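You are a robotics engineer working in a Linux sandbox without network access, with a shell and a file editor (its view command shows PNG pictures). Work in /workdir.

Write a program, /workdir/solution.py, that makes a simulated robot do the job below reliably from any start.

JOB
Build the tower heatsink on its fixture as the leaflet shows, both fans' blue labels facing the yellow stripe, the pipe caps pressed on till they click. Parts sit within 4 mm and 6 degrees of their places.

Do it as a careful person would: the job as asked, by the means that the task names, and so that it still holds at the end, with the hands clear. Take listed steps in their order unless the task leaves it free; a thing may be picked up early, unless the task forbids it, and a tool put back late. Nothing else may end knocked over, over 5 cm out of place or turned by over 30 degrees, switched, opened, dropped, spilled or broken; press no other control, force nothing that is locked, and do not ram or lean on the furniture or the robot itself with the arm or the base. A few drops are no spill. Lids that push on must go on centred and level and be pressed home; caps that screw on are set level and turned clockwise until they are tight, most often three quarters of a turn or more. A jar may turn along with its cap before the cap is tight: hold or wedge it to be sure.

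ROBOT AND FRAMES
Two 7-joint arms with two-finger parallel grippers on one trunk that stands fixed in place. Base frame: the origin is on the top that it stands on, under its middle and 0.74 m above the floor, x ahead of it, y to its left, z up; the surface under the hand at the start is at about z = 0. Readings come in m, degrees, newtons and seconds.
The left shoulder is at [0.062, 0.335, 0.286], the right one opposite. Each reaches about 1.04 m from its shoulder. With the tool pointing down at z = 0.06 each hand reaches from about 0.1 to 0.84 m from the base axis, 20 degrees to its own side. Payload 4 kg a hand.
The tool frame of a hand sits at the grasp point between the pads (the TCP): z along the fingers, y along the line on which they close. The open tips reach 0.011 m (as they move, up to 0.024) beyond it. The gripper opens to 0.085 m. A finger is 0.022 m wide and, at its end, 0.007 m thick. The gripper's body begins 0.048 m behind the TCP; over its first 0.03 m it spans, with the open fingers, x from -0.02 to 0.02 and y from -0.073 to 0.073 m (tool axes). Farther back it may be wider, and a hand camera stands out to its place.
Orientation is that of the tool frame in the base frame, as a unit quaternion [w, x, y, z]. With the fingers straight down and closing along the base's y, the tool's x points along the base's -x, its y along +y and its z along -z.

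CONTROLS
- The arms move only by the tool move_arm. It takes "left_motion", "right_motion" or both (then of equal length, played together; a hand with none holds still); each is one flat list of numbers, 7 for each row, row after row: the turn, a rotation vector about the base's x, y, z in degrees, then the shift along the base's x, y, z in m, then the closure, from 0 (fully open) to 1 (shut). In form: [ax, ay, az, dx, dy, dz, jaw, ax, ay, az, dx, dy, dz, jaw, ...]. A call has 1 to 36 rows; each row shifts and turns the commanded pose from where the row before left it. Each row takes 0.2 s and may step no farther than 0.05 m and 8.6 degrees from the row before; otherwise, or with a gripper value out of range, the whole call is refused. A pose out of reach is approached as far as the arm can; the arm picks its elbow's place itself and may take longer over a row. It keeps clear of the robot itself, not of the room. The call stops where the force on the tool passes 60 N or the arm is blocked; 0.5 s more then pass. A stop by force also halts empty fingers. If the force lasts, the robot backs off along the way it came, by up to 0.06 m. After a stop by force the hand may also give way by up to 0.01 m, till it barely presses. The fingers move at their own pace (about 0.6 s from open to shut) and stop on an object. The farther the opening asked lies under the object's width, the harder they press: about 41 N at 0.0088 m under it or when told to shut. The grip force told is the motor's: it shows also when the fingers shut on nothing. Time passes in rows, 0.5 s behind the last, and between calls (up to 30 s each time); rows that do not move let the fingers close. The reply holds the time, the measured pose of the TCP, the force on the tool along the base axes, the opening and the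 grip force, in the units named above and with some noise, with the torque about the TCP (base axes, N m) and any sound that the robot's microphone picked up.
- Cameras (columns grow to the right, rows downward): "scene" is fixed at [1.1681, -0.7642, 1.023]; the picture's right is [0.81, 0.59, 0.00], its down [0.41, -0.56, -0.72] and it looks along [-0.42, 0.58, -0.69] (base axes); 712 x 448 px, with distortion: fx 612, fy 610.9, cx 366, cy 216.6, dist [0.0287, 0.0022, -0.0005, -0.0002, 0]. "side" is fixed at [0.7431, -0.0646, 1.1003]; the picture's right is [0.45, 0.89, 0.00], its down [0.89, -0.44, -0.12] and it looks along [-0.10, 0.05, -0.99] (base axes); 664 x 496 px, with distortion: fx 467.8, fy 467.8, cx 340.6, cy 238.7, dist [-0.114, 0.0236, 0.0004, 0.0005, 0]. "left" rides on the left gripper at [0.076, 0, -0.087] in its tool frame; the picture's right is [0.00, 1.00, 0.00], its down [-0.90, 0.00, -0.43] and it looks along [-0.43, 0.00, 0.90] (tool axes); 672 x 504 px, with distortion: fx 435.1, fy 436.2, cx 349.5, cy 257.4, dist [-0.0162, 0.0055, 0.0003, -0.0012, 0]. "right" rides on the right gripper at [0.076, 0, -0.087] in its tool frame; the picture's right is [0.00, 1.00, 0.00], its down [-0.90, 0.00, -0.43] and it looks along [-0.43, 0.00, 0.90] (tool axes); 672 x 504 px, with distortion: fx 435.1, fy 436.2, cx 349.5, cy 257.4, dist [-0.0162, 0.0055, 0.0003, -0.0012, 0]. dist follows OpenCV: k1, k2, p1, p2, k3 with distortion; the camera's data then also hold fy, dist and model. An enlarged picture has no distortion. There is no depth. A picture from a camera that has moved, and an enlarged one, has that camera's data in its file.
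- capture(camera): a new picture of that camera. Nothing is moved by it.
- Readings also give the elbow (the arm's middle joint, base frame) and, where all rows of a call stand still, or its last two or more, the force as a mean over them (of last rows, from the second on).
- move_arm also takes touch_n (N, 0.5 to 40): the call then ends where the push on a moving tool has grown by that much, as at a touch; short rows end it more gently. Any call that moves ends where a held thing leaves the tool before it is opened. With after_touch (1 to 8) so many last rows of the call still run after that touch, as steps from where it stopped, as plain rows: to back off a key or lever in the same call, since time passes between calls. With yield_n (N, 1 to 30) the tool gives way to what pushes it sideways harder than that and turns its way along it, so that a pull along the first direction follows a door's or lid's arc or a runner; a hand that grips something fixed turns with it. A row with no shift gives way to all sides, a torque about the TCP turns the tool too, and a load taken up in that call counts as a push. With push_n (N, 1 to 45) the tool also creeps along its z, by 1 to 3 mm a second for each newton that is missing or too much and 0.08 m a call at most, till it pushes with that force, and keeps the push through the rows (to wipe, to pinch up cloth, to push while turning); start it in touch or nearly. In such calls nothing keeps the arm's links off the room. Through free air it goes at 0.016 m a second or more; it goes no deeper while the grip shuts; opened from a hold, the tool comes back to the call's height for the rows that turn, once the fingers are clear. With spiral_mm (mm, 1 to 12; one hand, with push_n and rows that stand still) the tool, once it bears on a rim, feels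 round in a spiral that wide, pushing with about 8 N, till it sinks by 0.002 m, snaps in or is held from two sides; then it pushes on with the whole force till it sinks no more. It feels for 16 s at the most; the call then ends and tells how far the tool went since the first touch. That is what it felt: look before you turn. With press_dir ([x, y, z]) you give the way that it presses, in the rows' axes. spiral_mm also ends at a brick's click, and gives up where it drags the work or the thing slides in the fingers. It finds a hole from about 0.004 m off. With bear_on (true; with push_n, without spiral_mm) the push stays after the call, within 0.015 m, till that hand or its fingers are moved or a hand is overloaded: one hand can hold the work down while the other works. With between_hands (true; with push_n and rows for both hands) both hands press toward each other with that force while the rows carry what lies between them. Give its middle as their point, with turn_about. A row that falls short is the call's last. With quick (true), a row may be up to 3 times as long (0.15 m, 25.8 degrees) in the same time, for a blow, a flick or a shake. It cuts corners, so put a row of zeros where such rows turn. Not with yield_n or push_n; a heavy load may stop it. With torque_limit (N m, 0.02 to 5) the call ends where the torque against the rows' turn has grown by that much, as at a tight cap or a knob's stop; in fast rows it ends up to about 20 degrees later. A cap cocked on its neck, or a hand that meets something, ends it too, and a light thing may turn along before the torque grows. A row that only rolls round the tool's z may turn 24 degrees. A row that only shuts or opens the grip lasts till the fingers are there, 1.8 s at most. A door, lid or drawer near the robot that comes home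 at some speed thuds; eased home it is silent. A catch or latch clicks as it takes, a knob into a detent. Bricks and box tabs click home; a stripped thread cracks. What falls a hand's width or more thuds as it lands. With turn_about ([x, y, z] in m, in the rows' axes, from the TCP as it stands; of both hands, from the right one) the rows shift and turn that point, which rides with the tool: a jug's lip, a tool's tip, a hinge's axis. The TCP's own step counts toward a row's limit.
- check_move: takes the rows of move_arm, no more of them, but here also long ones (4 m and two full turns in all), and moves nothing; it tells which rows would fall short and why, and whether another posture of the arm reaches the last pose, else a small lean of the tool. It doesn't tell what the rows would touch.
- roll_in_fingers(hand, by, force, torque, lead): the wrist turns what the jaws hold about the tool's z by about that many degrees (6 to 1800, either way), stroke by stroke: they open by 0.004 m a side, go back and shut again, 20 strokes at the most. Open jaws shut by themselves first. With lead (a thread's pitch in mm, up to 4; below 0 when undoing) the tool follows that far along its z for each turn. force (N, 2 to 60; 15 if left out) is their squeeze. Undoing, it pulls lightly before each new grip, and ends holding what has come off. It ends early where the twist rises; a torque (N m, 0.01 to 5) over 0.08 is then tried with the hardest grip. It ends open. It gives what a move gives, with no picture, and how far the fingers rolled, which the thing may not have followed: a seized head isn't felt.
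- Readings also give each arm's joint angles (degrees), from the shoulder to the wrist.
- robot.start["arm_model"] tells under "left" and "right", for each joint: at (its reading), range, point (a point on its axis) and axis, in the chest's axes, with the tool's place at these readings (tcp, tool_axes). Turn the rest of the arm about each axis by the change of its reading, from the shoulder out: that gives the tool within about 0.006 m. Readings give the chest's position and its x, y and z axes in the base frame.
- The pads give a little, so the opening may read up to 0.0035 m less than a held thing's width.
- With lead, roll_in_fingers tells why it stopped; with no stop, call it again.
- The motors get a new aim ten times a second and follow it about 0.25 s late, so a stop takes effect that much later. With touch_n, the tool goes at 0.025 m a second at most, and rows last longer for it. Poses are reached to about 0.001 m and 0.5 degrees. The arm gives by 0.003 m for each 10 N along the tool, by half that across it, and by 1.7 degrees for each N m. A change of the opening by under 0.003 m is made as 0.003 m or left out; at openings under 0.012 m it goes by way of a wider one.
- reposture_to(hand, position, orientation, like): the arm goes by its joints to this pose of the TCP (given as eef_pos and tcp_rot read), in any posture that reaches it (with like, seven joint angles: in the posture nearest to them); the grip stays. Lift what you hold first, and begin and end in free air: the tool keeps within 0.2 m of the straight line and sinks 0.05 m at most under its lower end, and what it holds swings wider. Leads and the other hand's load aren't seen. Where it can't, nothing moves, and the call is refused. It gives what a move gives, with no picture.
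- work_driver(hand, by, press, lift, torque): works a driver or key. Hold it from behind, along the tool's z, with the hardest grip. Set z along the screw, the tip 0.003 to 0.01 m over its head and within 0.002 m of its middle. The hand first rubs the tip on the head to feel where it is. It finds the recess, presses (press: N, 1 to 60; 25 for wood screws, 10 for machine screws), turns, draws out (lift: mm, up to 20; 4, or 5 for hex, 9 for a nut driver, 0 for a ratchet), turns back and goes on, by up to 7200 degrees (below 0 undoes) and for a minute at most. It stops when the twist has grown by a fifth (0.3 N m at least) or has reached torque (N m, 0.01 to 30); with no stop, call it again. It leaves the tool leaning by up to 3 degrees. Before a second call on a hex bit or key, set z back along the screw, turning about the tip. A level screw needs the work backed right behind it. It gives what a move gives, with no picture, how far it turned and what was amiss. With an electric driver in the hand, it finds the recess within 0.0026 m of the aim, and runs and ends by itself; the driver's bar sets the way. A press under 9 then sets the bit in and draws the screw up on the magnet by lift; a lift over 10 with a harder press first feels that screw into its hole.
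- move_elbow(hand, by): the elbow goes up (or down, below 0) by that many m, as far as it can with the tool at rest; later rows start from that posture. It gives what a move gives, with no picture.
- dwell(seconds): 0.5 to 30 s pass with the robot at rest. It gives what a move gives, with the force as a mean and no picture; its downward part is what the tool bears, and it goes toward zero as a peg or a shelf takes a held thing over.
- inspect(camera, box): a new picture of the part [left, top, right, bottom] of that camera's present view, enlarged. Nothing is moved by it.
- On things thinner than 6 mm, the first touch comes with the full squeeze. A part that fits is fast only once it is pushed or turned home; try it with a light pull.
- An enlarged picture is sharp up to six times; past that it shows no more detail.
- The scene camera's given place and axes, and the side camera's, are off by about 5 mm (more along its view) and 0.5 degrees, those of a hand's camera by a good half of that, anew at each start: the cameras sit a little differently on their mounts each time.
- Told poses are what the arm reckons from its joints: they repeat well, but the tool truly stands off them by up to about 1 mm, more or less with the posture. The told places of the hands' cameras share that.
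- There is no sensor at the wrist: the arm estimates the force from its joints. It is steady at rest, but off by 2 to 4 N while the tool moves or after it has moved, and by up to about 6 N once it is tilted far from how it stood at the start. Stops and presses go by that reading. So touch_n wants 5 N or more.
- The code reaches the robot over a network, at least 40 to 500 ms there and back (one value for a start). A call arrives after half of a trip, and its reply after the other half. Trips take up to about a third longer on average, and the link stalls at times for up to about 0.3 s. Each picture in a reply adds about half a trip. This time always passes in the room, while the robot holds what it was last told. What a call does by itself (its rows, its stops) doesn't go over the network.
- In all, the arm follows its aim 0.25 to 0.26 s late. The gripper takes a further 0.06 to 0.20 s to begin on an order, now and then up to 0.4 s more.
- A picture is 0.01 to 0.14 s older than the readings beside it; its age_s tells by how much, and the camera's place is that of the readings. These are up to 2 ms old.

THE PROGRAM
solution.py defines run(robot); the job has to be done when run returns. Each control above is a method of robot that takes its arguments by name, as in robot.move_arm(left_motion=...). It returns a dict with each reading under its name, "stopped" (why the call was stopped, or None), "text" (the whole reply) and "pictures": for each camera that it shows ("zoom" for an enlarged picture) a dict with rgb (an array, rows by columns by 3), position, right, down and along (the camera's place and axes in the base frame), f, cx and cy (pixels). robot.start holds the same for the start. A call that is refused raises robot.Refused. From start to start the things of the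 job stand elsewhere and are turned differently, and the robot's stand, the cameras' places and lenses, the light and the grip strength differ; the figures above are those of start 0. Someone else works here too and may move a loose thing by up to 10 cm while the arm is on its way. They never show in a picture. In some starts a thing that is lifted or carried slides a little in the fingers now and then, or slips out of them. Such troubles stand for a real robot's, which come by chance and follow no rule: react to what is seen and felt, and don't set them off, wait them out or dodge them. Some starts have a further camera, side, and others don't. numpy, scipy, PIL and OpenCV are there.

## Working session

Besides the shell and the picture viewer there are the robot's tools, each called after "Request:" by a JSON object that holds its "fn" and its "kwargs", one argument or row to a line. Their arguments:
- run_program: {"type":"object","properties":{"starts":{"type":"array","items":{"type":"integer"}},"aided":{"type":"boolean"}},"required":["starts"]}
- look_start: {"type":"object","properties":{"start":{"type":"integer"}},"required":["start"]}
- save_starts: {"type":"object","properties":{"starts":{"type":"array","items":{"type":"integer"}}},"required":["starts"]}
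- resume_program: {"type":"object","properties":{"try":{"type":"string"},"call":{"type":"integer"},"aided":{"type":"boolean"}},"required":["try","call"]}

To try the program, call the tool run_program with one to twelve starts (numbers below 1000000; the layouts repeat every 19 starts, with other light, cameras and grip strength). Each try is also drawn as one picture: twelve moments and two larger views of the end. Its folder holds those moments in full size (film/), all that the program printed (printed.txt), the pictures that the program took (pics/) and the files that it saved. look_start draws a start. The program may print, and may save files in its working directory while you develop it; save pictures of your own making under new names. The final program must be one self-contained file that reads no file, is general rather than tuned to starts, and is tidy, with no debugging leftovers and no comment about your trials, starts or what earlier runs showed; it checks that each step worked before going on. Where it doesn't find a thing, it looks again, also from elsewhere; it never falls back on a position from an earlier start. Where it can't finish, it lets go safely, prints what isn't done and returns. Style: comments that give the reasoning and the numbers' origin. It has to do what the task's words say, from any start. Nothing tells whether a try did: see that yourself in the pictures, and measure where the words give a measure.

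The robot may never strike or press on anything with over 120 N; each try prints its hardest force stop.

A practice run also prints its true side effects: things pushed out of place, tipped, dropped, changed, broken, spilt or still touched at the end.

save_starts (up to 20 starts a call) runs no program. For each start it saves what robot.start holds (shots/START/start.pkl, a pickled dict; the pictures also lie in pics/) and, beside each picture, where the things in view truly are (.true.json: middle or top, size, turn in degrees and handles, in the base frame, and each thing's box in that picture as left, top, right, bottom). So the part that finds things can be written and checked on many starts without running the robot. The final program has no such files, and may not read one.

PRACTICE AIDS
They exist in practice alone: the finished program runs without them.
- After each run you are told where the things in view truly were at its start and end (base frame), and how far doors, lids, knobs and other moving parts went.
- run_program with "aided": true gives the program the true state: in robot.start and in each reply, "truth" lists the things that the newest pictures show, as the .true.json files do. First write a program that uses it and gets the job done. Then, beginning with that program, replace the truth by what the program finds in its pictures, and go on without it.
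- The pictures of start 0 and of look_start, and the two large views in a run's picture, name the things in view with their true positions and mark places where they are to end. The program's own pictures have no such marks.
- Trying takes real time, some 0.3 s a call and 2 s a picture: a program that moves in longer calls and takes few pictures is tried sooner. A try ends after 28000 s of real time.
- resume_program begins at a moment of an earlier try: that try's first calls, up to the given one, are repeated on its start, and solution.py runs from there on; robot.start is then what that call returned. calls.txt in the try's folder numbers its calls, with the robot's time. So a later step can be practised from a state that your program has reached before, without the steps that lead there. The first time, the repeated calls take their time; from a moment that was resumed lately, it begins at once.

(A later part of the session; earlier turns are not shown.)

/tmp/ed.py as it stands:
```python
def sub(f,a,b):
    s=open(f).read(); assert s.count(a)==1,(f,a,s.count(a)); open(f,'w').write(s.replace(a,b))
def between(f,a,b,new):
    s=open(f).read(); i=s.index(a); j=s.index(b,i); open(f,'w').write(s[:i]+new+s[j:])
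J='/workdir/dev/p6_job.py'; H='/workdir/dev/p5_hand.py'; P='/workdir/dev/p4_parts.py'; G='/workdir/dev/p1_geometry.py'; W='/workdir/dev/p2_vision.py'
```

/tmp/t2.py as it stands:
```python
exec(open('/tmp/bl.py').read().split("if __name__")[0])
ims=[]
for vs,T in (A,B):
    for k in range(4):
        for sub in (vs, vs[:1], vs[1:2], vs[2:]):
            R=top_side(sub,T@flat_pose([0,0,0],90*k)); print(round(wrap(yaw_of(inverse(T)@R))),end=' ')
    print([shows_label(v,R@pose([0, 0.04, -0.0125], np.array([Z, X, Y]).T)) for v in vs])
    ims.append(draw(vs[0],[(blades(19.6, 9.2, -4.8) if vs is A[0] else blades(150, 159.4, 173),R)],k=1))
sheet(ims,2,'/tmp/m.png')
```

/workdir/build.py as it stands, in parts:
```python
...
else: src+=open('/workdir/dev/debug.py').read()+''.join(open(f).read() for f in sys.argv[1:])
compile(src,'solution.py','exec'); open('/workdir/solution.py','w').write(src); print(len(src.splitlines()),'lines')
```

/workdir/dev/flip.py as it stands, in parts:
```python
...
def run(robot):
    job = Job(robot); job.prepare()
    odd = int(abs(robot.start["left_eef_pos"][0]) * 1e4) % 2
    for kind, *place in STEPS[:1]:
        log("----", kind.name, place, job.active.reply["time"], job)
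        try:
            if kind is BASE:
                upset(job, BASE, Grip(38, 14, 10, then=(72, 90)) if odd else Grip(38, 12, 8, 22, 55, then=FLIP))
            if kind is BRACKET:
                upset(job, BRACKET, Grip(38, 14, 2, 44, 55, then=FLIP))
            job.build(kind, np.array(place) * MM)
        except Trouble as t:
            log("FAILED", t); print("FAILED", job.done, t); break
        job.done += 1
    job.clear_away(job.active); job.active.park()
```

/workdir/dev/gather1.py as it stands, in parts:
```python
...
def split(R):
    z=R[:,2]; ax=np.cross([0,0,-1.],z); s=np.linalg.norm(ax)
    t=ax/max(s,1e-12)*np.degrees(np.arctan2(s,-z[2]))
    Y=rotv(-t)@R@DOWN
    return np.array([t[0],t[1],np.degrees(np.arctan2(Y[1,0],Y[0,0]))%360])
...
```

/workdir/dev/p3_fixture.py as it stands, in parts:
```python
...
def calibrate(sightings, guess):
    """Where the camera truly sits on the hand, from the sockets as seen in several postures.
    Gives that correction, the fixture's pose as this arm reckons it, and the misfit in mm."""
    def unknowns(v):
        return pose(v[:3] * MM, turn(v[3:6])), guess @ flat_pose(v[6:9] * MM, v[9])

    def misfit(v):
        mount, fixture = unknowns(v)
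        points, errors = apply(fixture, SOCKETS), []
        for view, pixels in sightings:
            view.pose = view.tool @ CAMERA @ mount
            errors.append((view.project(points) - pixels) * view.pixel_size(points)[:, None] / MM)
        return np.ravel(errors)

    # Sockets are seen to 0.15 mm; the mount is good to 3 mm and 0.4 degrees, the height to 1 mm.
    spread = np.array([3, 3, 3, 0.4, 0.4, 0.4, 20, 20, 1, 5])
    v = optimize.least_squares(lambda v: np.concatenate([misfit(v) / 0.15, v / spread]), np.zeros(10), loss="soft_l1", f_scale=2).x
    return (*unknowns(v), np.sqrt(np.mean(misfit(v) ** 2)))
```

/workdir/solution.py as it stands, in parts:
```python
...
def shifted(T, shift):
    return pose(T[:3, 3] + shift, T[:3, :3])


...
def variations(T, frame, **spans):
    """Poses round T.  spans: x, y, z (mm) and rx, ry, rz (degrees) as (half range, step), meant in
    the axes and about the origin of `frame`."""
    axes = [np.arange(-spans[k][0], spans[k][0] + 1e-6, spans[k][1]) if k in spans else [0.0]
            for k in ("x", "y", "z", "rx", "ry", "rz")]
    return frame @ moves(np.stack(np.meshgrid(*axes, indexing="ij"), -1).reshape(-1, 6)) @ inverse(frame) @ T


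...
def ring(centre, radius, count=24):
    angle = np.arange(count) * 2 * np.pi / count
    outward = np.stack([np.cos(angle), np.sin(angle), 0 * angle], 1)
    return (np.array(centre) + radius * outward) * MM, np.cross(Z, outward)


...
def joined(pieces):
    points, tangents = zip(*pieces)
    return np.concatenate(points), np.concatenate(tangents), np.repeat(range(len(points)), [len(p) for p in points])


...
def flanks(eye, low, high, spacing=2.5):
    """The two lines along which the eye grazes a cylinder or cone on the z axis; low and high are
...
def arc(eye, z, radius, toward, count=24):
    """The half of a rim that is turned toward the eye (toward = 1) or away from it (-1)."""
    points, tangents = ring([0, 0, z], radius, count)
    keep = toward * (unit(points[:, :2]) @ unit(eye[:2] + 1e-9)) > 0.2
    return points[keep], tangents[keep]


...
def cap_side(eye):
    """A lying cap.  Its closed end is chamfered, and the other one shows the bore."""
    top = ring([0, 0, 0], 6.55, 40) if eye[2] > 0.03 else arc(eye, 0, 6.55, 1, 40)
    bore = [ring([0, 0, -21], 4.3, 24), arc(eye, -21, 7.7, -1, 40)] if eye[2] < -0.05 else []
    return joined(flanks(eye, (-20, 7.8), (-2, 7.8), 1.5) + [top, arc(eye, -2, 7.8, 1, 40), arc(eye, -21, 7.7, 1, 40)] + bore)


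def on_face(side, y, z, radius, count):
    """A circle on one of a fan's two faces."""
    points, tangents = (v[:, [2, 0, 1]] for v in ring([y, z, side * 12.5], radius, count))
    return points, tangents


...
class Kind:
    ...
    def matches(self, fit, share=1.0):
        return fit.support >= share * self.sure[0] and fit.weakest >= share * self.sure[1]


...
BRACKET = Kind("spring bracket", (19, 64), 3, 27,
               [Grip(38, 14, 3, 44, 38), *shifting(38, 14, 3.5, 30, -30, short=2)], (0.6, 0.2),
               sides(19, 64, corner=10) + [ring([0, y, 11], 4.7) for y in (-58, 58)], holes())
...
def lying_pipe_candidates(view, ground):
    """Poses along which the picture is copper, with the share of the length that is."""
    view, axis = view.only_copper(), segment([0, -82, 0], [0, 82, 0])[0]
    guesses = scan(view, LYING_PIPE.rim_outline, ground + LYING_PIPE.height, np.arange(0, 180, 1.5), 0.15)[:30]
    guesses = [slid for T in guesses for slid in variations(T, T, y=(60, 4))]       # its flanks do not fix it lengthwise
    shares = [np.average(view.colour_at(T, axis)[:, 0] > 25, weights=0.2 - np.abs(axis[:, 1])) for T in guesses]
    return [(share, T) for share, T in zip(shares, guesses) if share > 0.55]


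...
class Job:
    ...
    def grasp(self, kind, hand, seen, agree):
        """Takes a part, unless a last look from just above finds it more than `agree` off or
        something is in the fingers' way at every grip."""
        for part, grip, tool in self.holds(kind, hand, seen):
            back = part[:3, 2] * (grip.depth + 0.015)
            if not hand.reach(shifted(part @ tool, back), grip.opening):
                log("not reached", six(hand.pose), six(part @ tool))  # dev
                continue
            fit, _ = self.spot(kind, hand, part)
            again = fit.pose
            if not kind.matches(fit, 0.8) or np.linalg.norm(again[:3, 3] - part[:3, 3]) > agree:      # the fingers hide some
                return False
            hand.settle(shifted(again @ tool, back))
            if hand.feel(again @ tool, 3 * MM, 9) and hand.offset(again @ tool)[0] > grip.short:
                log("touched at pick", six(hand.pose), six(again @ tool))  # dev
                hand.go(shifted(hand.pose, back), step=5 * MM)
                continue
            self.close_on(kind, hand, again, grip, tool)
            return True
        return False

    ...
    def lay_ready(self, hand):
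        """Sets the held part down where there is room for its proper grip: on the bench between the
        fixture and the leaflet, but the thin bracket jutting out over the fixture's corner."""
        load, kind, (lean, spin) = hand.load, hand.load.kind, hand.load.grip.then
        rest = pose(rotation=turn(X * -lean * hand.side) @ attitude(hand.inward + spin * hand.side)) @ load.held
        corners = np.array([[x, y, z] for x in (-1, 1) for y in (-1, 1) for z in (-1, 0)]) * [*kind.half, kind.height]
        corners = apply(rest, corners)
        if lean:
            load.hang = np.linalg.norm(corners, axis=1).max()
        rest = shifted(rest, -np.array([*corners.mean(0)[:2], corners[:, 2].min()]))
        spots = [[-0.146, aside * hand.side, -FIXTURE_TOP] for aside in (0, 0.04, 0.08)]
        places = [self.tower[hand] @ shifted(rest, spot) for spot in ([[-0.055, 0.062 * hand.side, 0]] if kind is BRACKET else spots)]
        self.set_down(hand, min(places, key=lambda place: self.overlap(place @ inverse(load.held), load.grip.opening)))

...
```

Request:
{"fn": "resume_program", "kwargs": {
  "try": "055_start135",
  "call": 366,
  "aided": true
}}

```text
start 135: the program ran to its end; ended at 2453 s after 613 calls; force stops 0; side effects: none; picture: runs/058_start135/film.png
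truly, at the start (base frame, m): base block middle [0.585, -0.245, 0.018], turned 90.0 degrees; spring bracket middle [0.51, -0.245, 0.021], turned 90.0 degrees; fan cradle middle [0.395, -0.24, 0.021], turned 90.0 degrees; tower fan middle [0.57, 0.3, 0.046], turned 90.0 degrees; tower fan middle [0.485, 0.3, 0.046], turned 90.0 degrees; fin pack middle [0.581, 0.14, 0.013], turned 90.0 degrees; fin pack middle [0.507, 0.14, 0.013], turned 90.0 degrees; fin pack middle [0.433, 0.14, 0.013], turned 90.0 degrees; fin pack middle [0.359, 0.14, 0.013], turned 90.0 degrees; fin pack middle [0.385, 0.3, 0.013], turned 90.0 degrees; top cover middle [0.41, -0.4, 0.015], turned 90.0 degrees; short heat pipe middle [0.52, -0.46, 0.082], turned 90.0 degrees; short heat pipe middle [0.52, -0.42, 0.082], turned 90.0 degrees; short heat pipe middle [0.52, -0.38, 0.082], turned 90.0 degrees; short heat pipe middle [0.52, -0.34, 0.082], turned 90.0 degrees; pipe cap middle [0.585, -0.46, 0.017], turned 90.0 degrees
truly, at the end (base frame, m): base block middle [0.5, -0.05, 0.03], turned 90.0 degrees; spring bracket middle [0.501, -0.051, 0.049], turned 90.0 degrees; fan cradle middle [0.501, -0.051, 0.06], turned 90.0 degrees; tower fan middle [0.536, -0.05, 0.102], turned 90.0 degrees; tower fan middle [0.466, -0.05, 0.102], turned 90.0 degrees; fin pack middle [0.501, -0.051, 0.121], turned 90.0 degrees; fin pack middle [0.501, -0.051, 0.107], turned 90.0 degrees; fin pack middle [0.501, -0.05, 0.135], turned 90.0 degrees; fin pack middle [0.501, -0.051, 0.093], turned 90.0 degrees; fin pack middle [0.501, -0.051, 0.079], turned 90.0 degrees; top cover middle [0.41, -0.4, 0.015], turned 90.0 degrees; short heat pipe middle [0.501, -0.061, 0.098], turned 101.0 degrees; short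 heat pipe middle [0.501, -0.083, 0.098], turned 101.0 degrees; short heat pipe middle [0.501, -0.017, 0.098], turned 101.0 degrees; short heat pipe middle [0.501, -0.039, 0.098], turned 101.0 degrees; pipe cap middle [0.585, -0.46, 0.017], turned 90.0 degrees
holding 1010 []
toppled 0 35 []
holding 1194 []
toppled 90 35 []
holding 1422 []
toppled -90 35 []
holding 1604 []
toppled 0 -35 []
holding 1774 []
toppled 45 -35 []
holding 2029 []
toppled -60 -35 []
holding 2257 []
toppled 100 -35 []
Setback: the fan had to be set down for a better grip
end []
```

```bash
cd /workdir; grep -v "      mv" runs/058_start135/log.txt | grep -v -e survey -e sift | cut -c1-190; ls runs/058_start135 | head -20; ls runs/058_start135/pics | tail -5
```

```text
close fan [569.9 300.2  85.2   0.   -0.   -0. ] q 0.94/0.94 #2
close fan [569.8 300.2  85.5   0.    0.   -0. ] q 0.87/0.56 #3
TROUBLE the fan slipped out of the fingers
askew fan True [539.4 298.3  31.   -0.    0.   -1.5] 3 [540.1 297.8  40.5  -0.1   0.1  -1.5] q 0.88/0.66 #10
top side [540.1 297.8  40.5  -0.    0.2  88.5]
close fan [540.6 297.6  40.9   0.1   0.3  88.4] q 0.97/0.94 #11
TROUBLE the fan had to be set down for a better grip [356.  -32.7  61.7  84.  -83.6  58.3]
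askew fan False [355.5 -50.8  85.9   0.   -0.   90.9] 3 [355.3 -51.9  78.9   0.2   0.1  89.9] q 0.91/0.86 #15
close fan [355.4 -51.9  79.3   0.1   0.1  89.8] q 0.93/1.00 #17
DROP topple 0 35
askew fan True [428.3 182.6  29.8  -0.   -0.    3. ] 3 [427.9 182.5  30.7  -0.1   0.1   3.1] q 0.88/0.79 #26
top side [427.9 182.5  30.7  -0.1   0.  -86.9]
close fan [427.9 182.6  30.6  -0.1  -0.  -86.9] q 0.76/0.38 #27
TROUBLE the fan had to be set down for a better grip [357.  -28.9  65.2  84.1 -83.9  57.8]
askew fan False [355.9 -50.5  85.9  -0.   -0.   89.2] 3 [355.8 -51.3  79.3  -0.1   0.2  89.9] q 0.91/0.80 #31
close fan [355.5 -50.9  79.2  -0.1  -0.1 -90.1] q 0.94/1.00 #34
DROP topple 90 35
askew fan True [446.6 175.2  30.    0.    0.    3.1] 3 [446.3 175.   30.3  -0.    0.2   3.1] q 0.88/0.75 #42
top side [446.3 175.   30.3  -0.    0.2   3.1]
close fan [446.2 175.7  30.6   0.    0.1   3. ] q 0.77/0.38 #43
TROUBLE the fan had to be set down for a better grip [356.6 -31.1  64.3  84.1 -83.8  58.5]
askew fan False [430.6 -36.9  86.    0.    0.    0.1] 3 [444.1 -37.4  65.9   6.8  -1.3  -0.1] q 0.31/0.04 #57
askew fan False [356.5 -51.6  86.   -0.    0.   89.5] 3 [355.4 -52.1  79.1  -0.1   0.1  90. ] q 0.92/0.82 #60
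close fan [355.  -51.6  79.5  -0.1  -0.1 -90.1] q 0.95/1.00 #63
DROP topple -90 35
askew fan True [422.7 194.1  30.2  -0.   -0.    3.2] 3 [422.4 193.6  30.4   0.1  -0.1   3.2] q 0.89/0.79 #73
top side [ 422.4  193.6   30.4    0.1    0.2 -176.8]
close fan [ 422.1  193.6   30.6    0.1    0.  -176.9] q 0.78/0.38 #74
TROUBLE the fan had to be set down for a better grip [355.1  -3.6  73.1  83.6 -83.7  58.8]
askew fan False [355.8 -51.2  85.5  -0.    0.1  89.1] 3 [355.2 -51.5  79.5   0.1   0.1  89.9] q 0.91/0.78 #78
close fan [355.3 -51.1  79.5  -0.1   0.1 -90.1] q 0.94/1.00 #81
DROP topple 0 -35
askew fan True [451.6 171.3  30.4   0.    0.   86.5] 3 [451.3 171.   30.5  -0.1   0.3  86.5] q 0.93/0.83 #89
top side [451.3 171.   30.5  -0.1   0.3  86.5]
close fan [450.9 171.1  30.6  -0.    0.4  86.5] q 0.87/0.64 #90
TROUBLE the fan had to be set down for a better grip [354.5  -4.2  74.1  83.4 -83.8  58.8]
askew fan False [356.  -51.1  85.9  -0.    0.   89.3] 3 [355.1 -51.7  79.1   0.    0.1  89.4] q 0.93/0.83 #94
close fan [355.6 -51.6  79.3  -0.    0.1  89.4] q 0.94/1.00 #96
DROP topple 45 -35
askew fan False [536.  -37.4  85.9   0.    0.  180. ] 3 [ 535.5  -52.7   72.3   -2.4   -2.5 -179.3] q 0.46/0.23 #100
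askew fan False [537.2 -38.   98.3  -0.   -0.   -0.1] 3 [535.5 -51.9  73.5  -5.1  -0.6   0.5] q 0.63/0.71 #109
askew fan False [565.4 -46.7  86.2  -0.    0.    0.7] 3 [571.5 -51.   91.9   0.   13.5  -0.1] q 0.21/0.00 #112
askew fan True [548.9 155.4  30.1  -0.    0.   48.3] 3 [548.2 154.9  30.6  -0.    0.3  48.3] q 0.86/0.58 #115
top side [548.2 154.9  30.6   0.2   0.3 138.3]
close fan [547.9 154.8  30.3   0.2   0.2 138.2] q 0.83/0.50 #116
TROUBLE the fan had to be set down for a better grip [354.8  -3.7  73.4  83.6 -84.   58.7]
askew fan False [354.3 -50.9  85.5  -0.1   0.1  90.4] 3 [354.7 -51.5  79.2  -0.1   0.1  90.1] q 0.94/0.84 #120
close fan [354.8 -51.5  79.5  -0.    0.1  90.1] q 0.95/1.00 #123
DROP topple -60 -35
askew fan True [500.4 152.9  30.2   0.    0.   29.2] 3 [499.6 152.5  30.4  -0.1  -0.2  29.2] q 0.92/0.83 #132
top side [499.6 152.5  30.4  -0.1  -0.2  29.2]
close fan [500.4 152.1  30.9   0.1  -0.1  29.2] q 0.95/0.79 #133
TROUBLE the fan slipped out of the fingers [474.7 145.4 271.2 106.  115.  -15.2]
askew fan True [489.7 146.6  30.2  -0.   -0.   20.8] 3 [489.5 146.2  30.3  -0.3   0.2  20.8] q 0.90/0.75 #139
top side [489.5 146.2  30.3  -0.3   0.2  20.8]
close fan [489.6 146.6  30.6  -0.1   0.1  20.8] q 0.79/0.38 #140
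TROUBLE the fan had to be set down for a better grip [354.6  -2.6  73.6  83.6 -83.9  58.9]
askew fan False [353.5 -49.7  85.6  -0.1   0.1  90.3] 3 [353.9 -49.7  79.   -0.1   0.1  89.7] q 0.93/0.84 #144
close fan [354.3 -49.9  79.4  -0.1   0.1  89.7] q 0.95/1.00 #146
DROP topple 100 -35
askew fan True [404.  194.7  30.7   0.   -0.   13.1] 3 [403.6 194.1  30.6  -0.1   0.1  13.1] q 0.89/0.75 #154
top side [ 403.6  194.1   30.6   -0.1   -0.2 -166.9]
close fan [ 403.2  194.2   30.5   -0.1   -0.1 -167. ] q 0.81/0.44 #155
TROUBLE the fan had to be set down for a better grip [354.8  -4.3  72.2  83.8 -83.5  58.5]
askew fan False [354.2 -50.3  85.4  -0.1   0.1  90.3] 3 [354.3 -50.7  79.   -0.1   0.1  89.9] q 0.93/0.83 #159
close fan [354.8 -50.7  79.3  -0.1   0.2  89.9] q 0.97/1.00 #161
held fan [-0.1  0.1 -0.1 -0.1  0.1  0.2] q 0.76/0.72 #162
entry False 7.4 [-0.9 -1.9 -0.7]
seat True -0.2 [-1.5 -0.4  1.1] [-0.4  0.1 -0.2  0.  -0.2 -0.5]
seated fan [-0.5 -0.   0.1 -0.   0.4 -0.3] q 0.94/0.96 #163
calls.txt
film
film.png
log.txt
o002_close.jpg
o003_close.jpg
o005_sift.jpg
o006_sift.jpg
o007_sift.jpg
o010_askew.jpg
o011_close.jpg
o015_askew.jpg
o017_close.jpg
o019_sift.jpg
o020_sift.jpg
o021_sift.jpg
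o022_sift.jpg
o023_sift.jpg
o026_askew.jpg
o027_close.jpg
983_zoom.png
985_zoom.json
985_zoom.png
989_zoom.json
989_zoom.png
```

View /workdir/runs/058_start135/film.png

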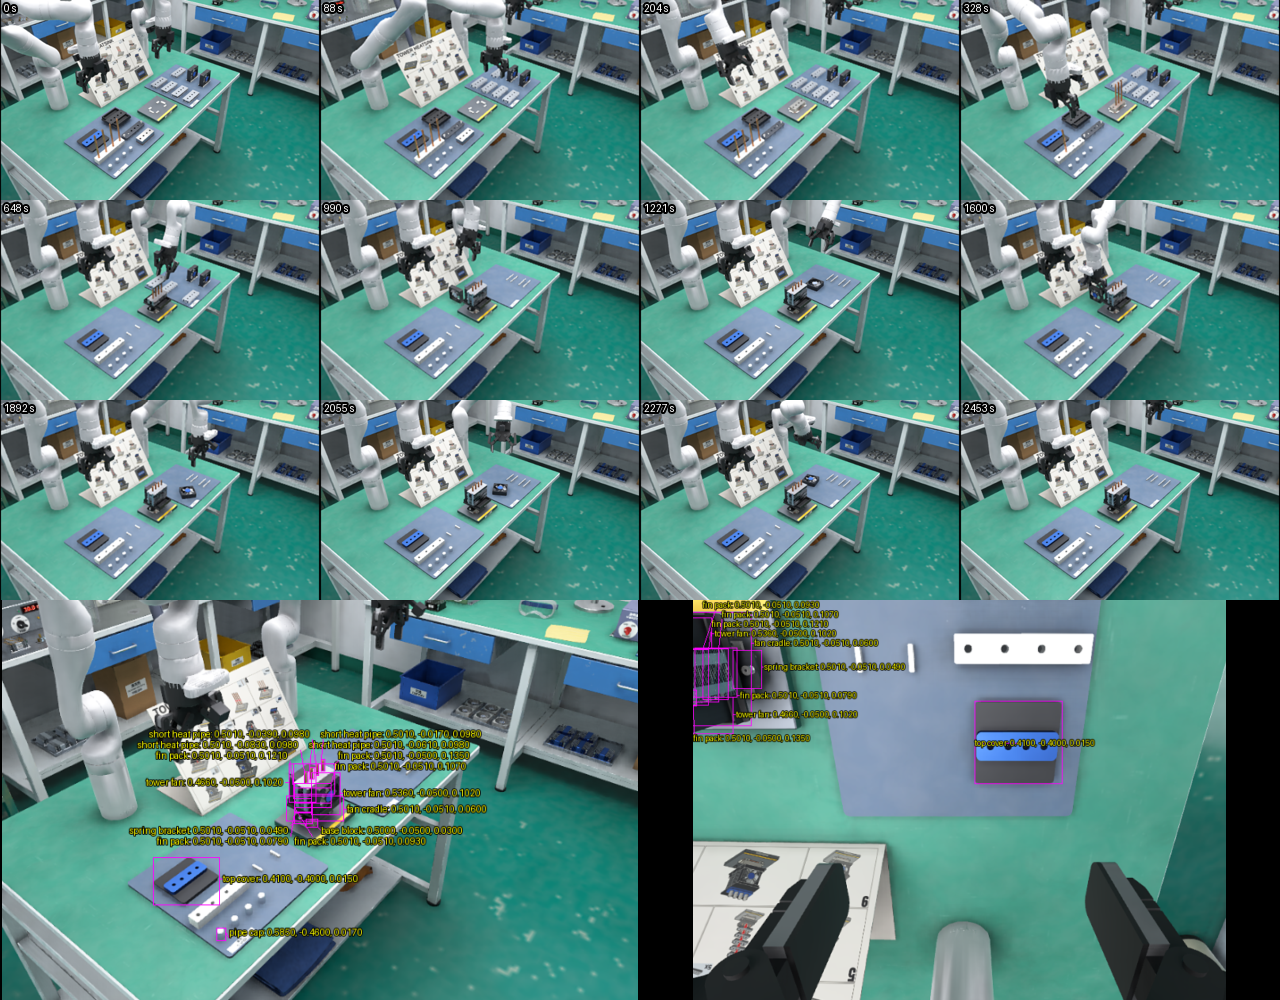

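```bash
cd /workdir; cp -r dev old/dev_058; cat build.py; python3 build.py final; python3 - <<'EOF'
import ast,re,collections
s=open('/workdir/solution.py').read(); t=ast.parse(s)
names=collections.Counter(re.findall(r'[A-Za-z_][A-Za-z_0-9]*', re.sub(r'#.*','',s)))
defs=set()
for n in ast.walk(t):
    if isinstance(n,(ast.FunctionDef,ast.ClassDef)): defs.add(n.name)
    if isinstance(n,ast.Name) and isinstance(n.ctx,ast.Store): defs.add(n.id)
    if isinstance(n,ast.Attribute) and isinstance(n.ctx,ast.Store): defs.add(n.attr)
    if isinstance(n,ast.arg): defs.add(n.arg)
    if isinstance(n,ast.alias): defs.add(n.asname or n.name)
print('once only:',[d for d in defs if names[d]<2])
# locals stored but never loaded
for f in ast.walk(t):
    if isinstance(f,ast.FunctionDef):
        st={n.id for n in ast.walk(f) if isinstance(n,ast.Name) and isinstance(n.ctx,ast.Store)}|{a.arg for a in f.args.args}
        ld={n.id for n in ast.walk(f) if isinstance(n,ast.Name) and isinstance(n.ctx,ast.Load)}
        if st-ld-{'_','self'}: print(f.name, st-ld-{'_','self'})
print('long lines',[(i+1,len(l)) for i,l in enumerate(s.split('\n')) if len(l)>120])
print([l for l in s.split('\n') if re.search(r'\b(log|six|quality|dev|pickle|open\(|truth|trial|start \d|runs?\b)',l)])
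EOF
```

```text
import glob,sys,re
src=''.join(open(f).read() for f in sorted(glob.glob('/workdir/dev/p[0-9]_*.py')))
if 'final' in sys.argv: src=''.join(l for l in src.splitlines(True) if not l.rstrip().endswith('# dev'))
else: src+=open('/workdir/dev/debug.py').read()+''.join(open(f).read() for f in sys.argv[1:])
compile(src,'solution.py','exec'); open('/workdir/solution.py','w').write(src); print(len(src.splitlines()),'lines')
1505 lines
once only: ['run']
long lines [(523, 131), (575, 126), (783, 121), (1272, 125), (1304, 134)]
['    image axis), so light-dark and dark-light are alike; the size runs up to 1 for any clear edge,', '    """A search in all six freedoms, too many for a grid: poses are strewn round the guess, then ever', '    slack: how far the pose may stray from the guess (standard deviations: x, y, z in mm, then turns', '    best = np.argmax(np.log(found + 1).sum(1))', 'def run(robot):']
```

```bash
cd /workdir; cat > /tmp/e2.py <<'EOF'
exec(open('/tmp/ed.py').read())
sub('/workdir/dev/p3_fixture.py','''    v = optimize.least_squares(lambda v: np.concatenate([misfit(v) / 0.15, v / spread]), np.zeros(10), loss="soft_l1", f_scale=2).x
''','''    v = optimize.least_squares(lambda v: np.concatenate([misfit(v) / 0.15, v / spread]), np.zeros(10),
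                               loss="soft_l1", f_scale=2).x
''')
sub(P,'''    return joined(flanks(eye, (-20, 7.8), (-2, 7.8), 1.5) + [top, arc(eye, -2, 7.8, 1, 40), arc(eye, -21, 7.7, 1, 40)] + bore)
''','''    rims = [top, arc(eye, -2, 7.8, 1, 40), arc(eye, -21, 7.7, 1, 40)]
    return joined(flanks(eye, (-20, 7.8), (-2, 7.8), 1.5) + rims + bore)
''')
sub(P,'''    guesses = [slid for T in guesses for slid in variations(T, T, y=(60, 4))]       # its flanks do not fix it lengthwise
''','''    guesses = [slid for T in guesses for slid in variations(T, T, y=(60, 4))]     # its flanks do not fix it lengthwise
''')
sub(J,'''            again = fit.pose
            if not kind.matches(fit, 0.8) or np.linalg.norm(again[:3, 3] - part[:3, 3]) > agree:      # the fingers hide some
''','''            again, there = fit.pose, kind.matches(fit, 0.8)         # the fingers hide some of it
            if not there or np.linalg.norm(again[:3, 3] - part[:3, 3]) > agree:
''')
sub(J,'''        places = [self.tower[hand] @ shifted(rest, spot) for spot in ([[-0.055, 0.062 * hand.side, 0]] if kind is BRACKET else spots)]
''','''        if kind is BRACKET:
            spots = [[-0.055, 0.062 * hand.side, 0]]
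        places = [self.tower[hand] @ shifted(rest, spot) for spot in spots]
''')
sub(P,'''    points, tangents = (v[:, [2, 0, 1]] for v in ring([y, z, side * 12.5], radius, count))
    return points, tangents
''','''    return [v[:, [2, 0, 1]] for v in ring([y, z, side * 12.5], radius, count)]
''')
EOF
python3 /tmp/e2.py; python3 build.py final; awk 'length>120{print FILENAME": "FNR": "length}' solution.py; python3 /tmp/t2.py; cp solution.py old/final_059.py
```

```text
1508 lines
90 90 90 90 90 90 90 90 90 90 90 90 90 90 90 90 [np.True_, np.True_, np.True_]
0 0 0 0 0 0 0 0 0 0 0 0 0 0 0 0 [np.False_, np.False_, np.False_]
```

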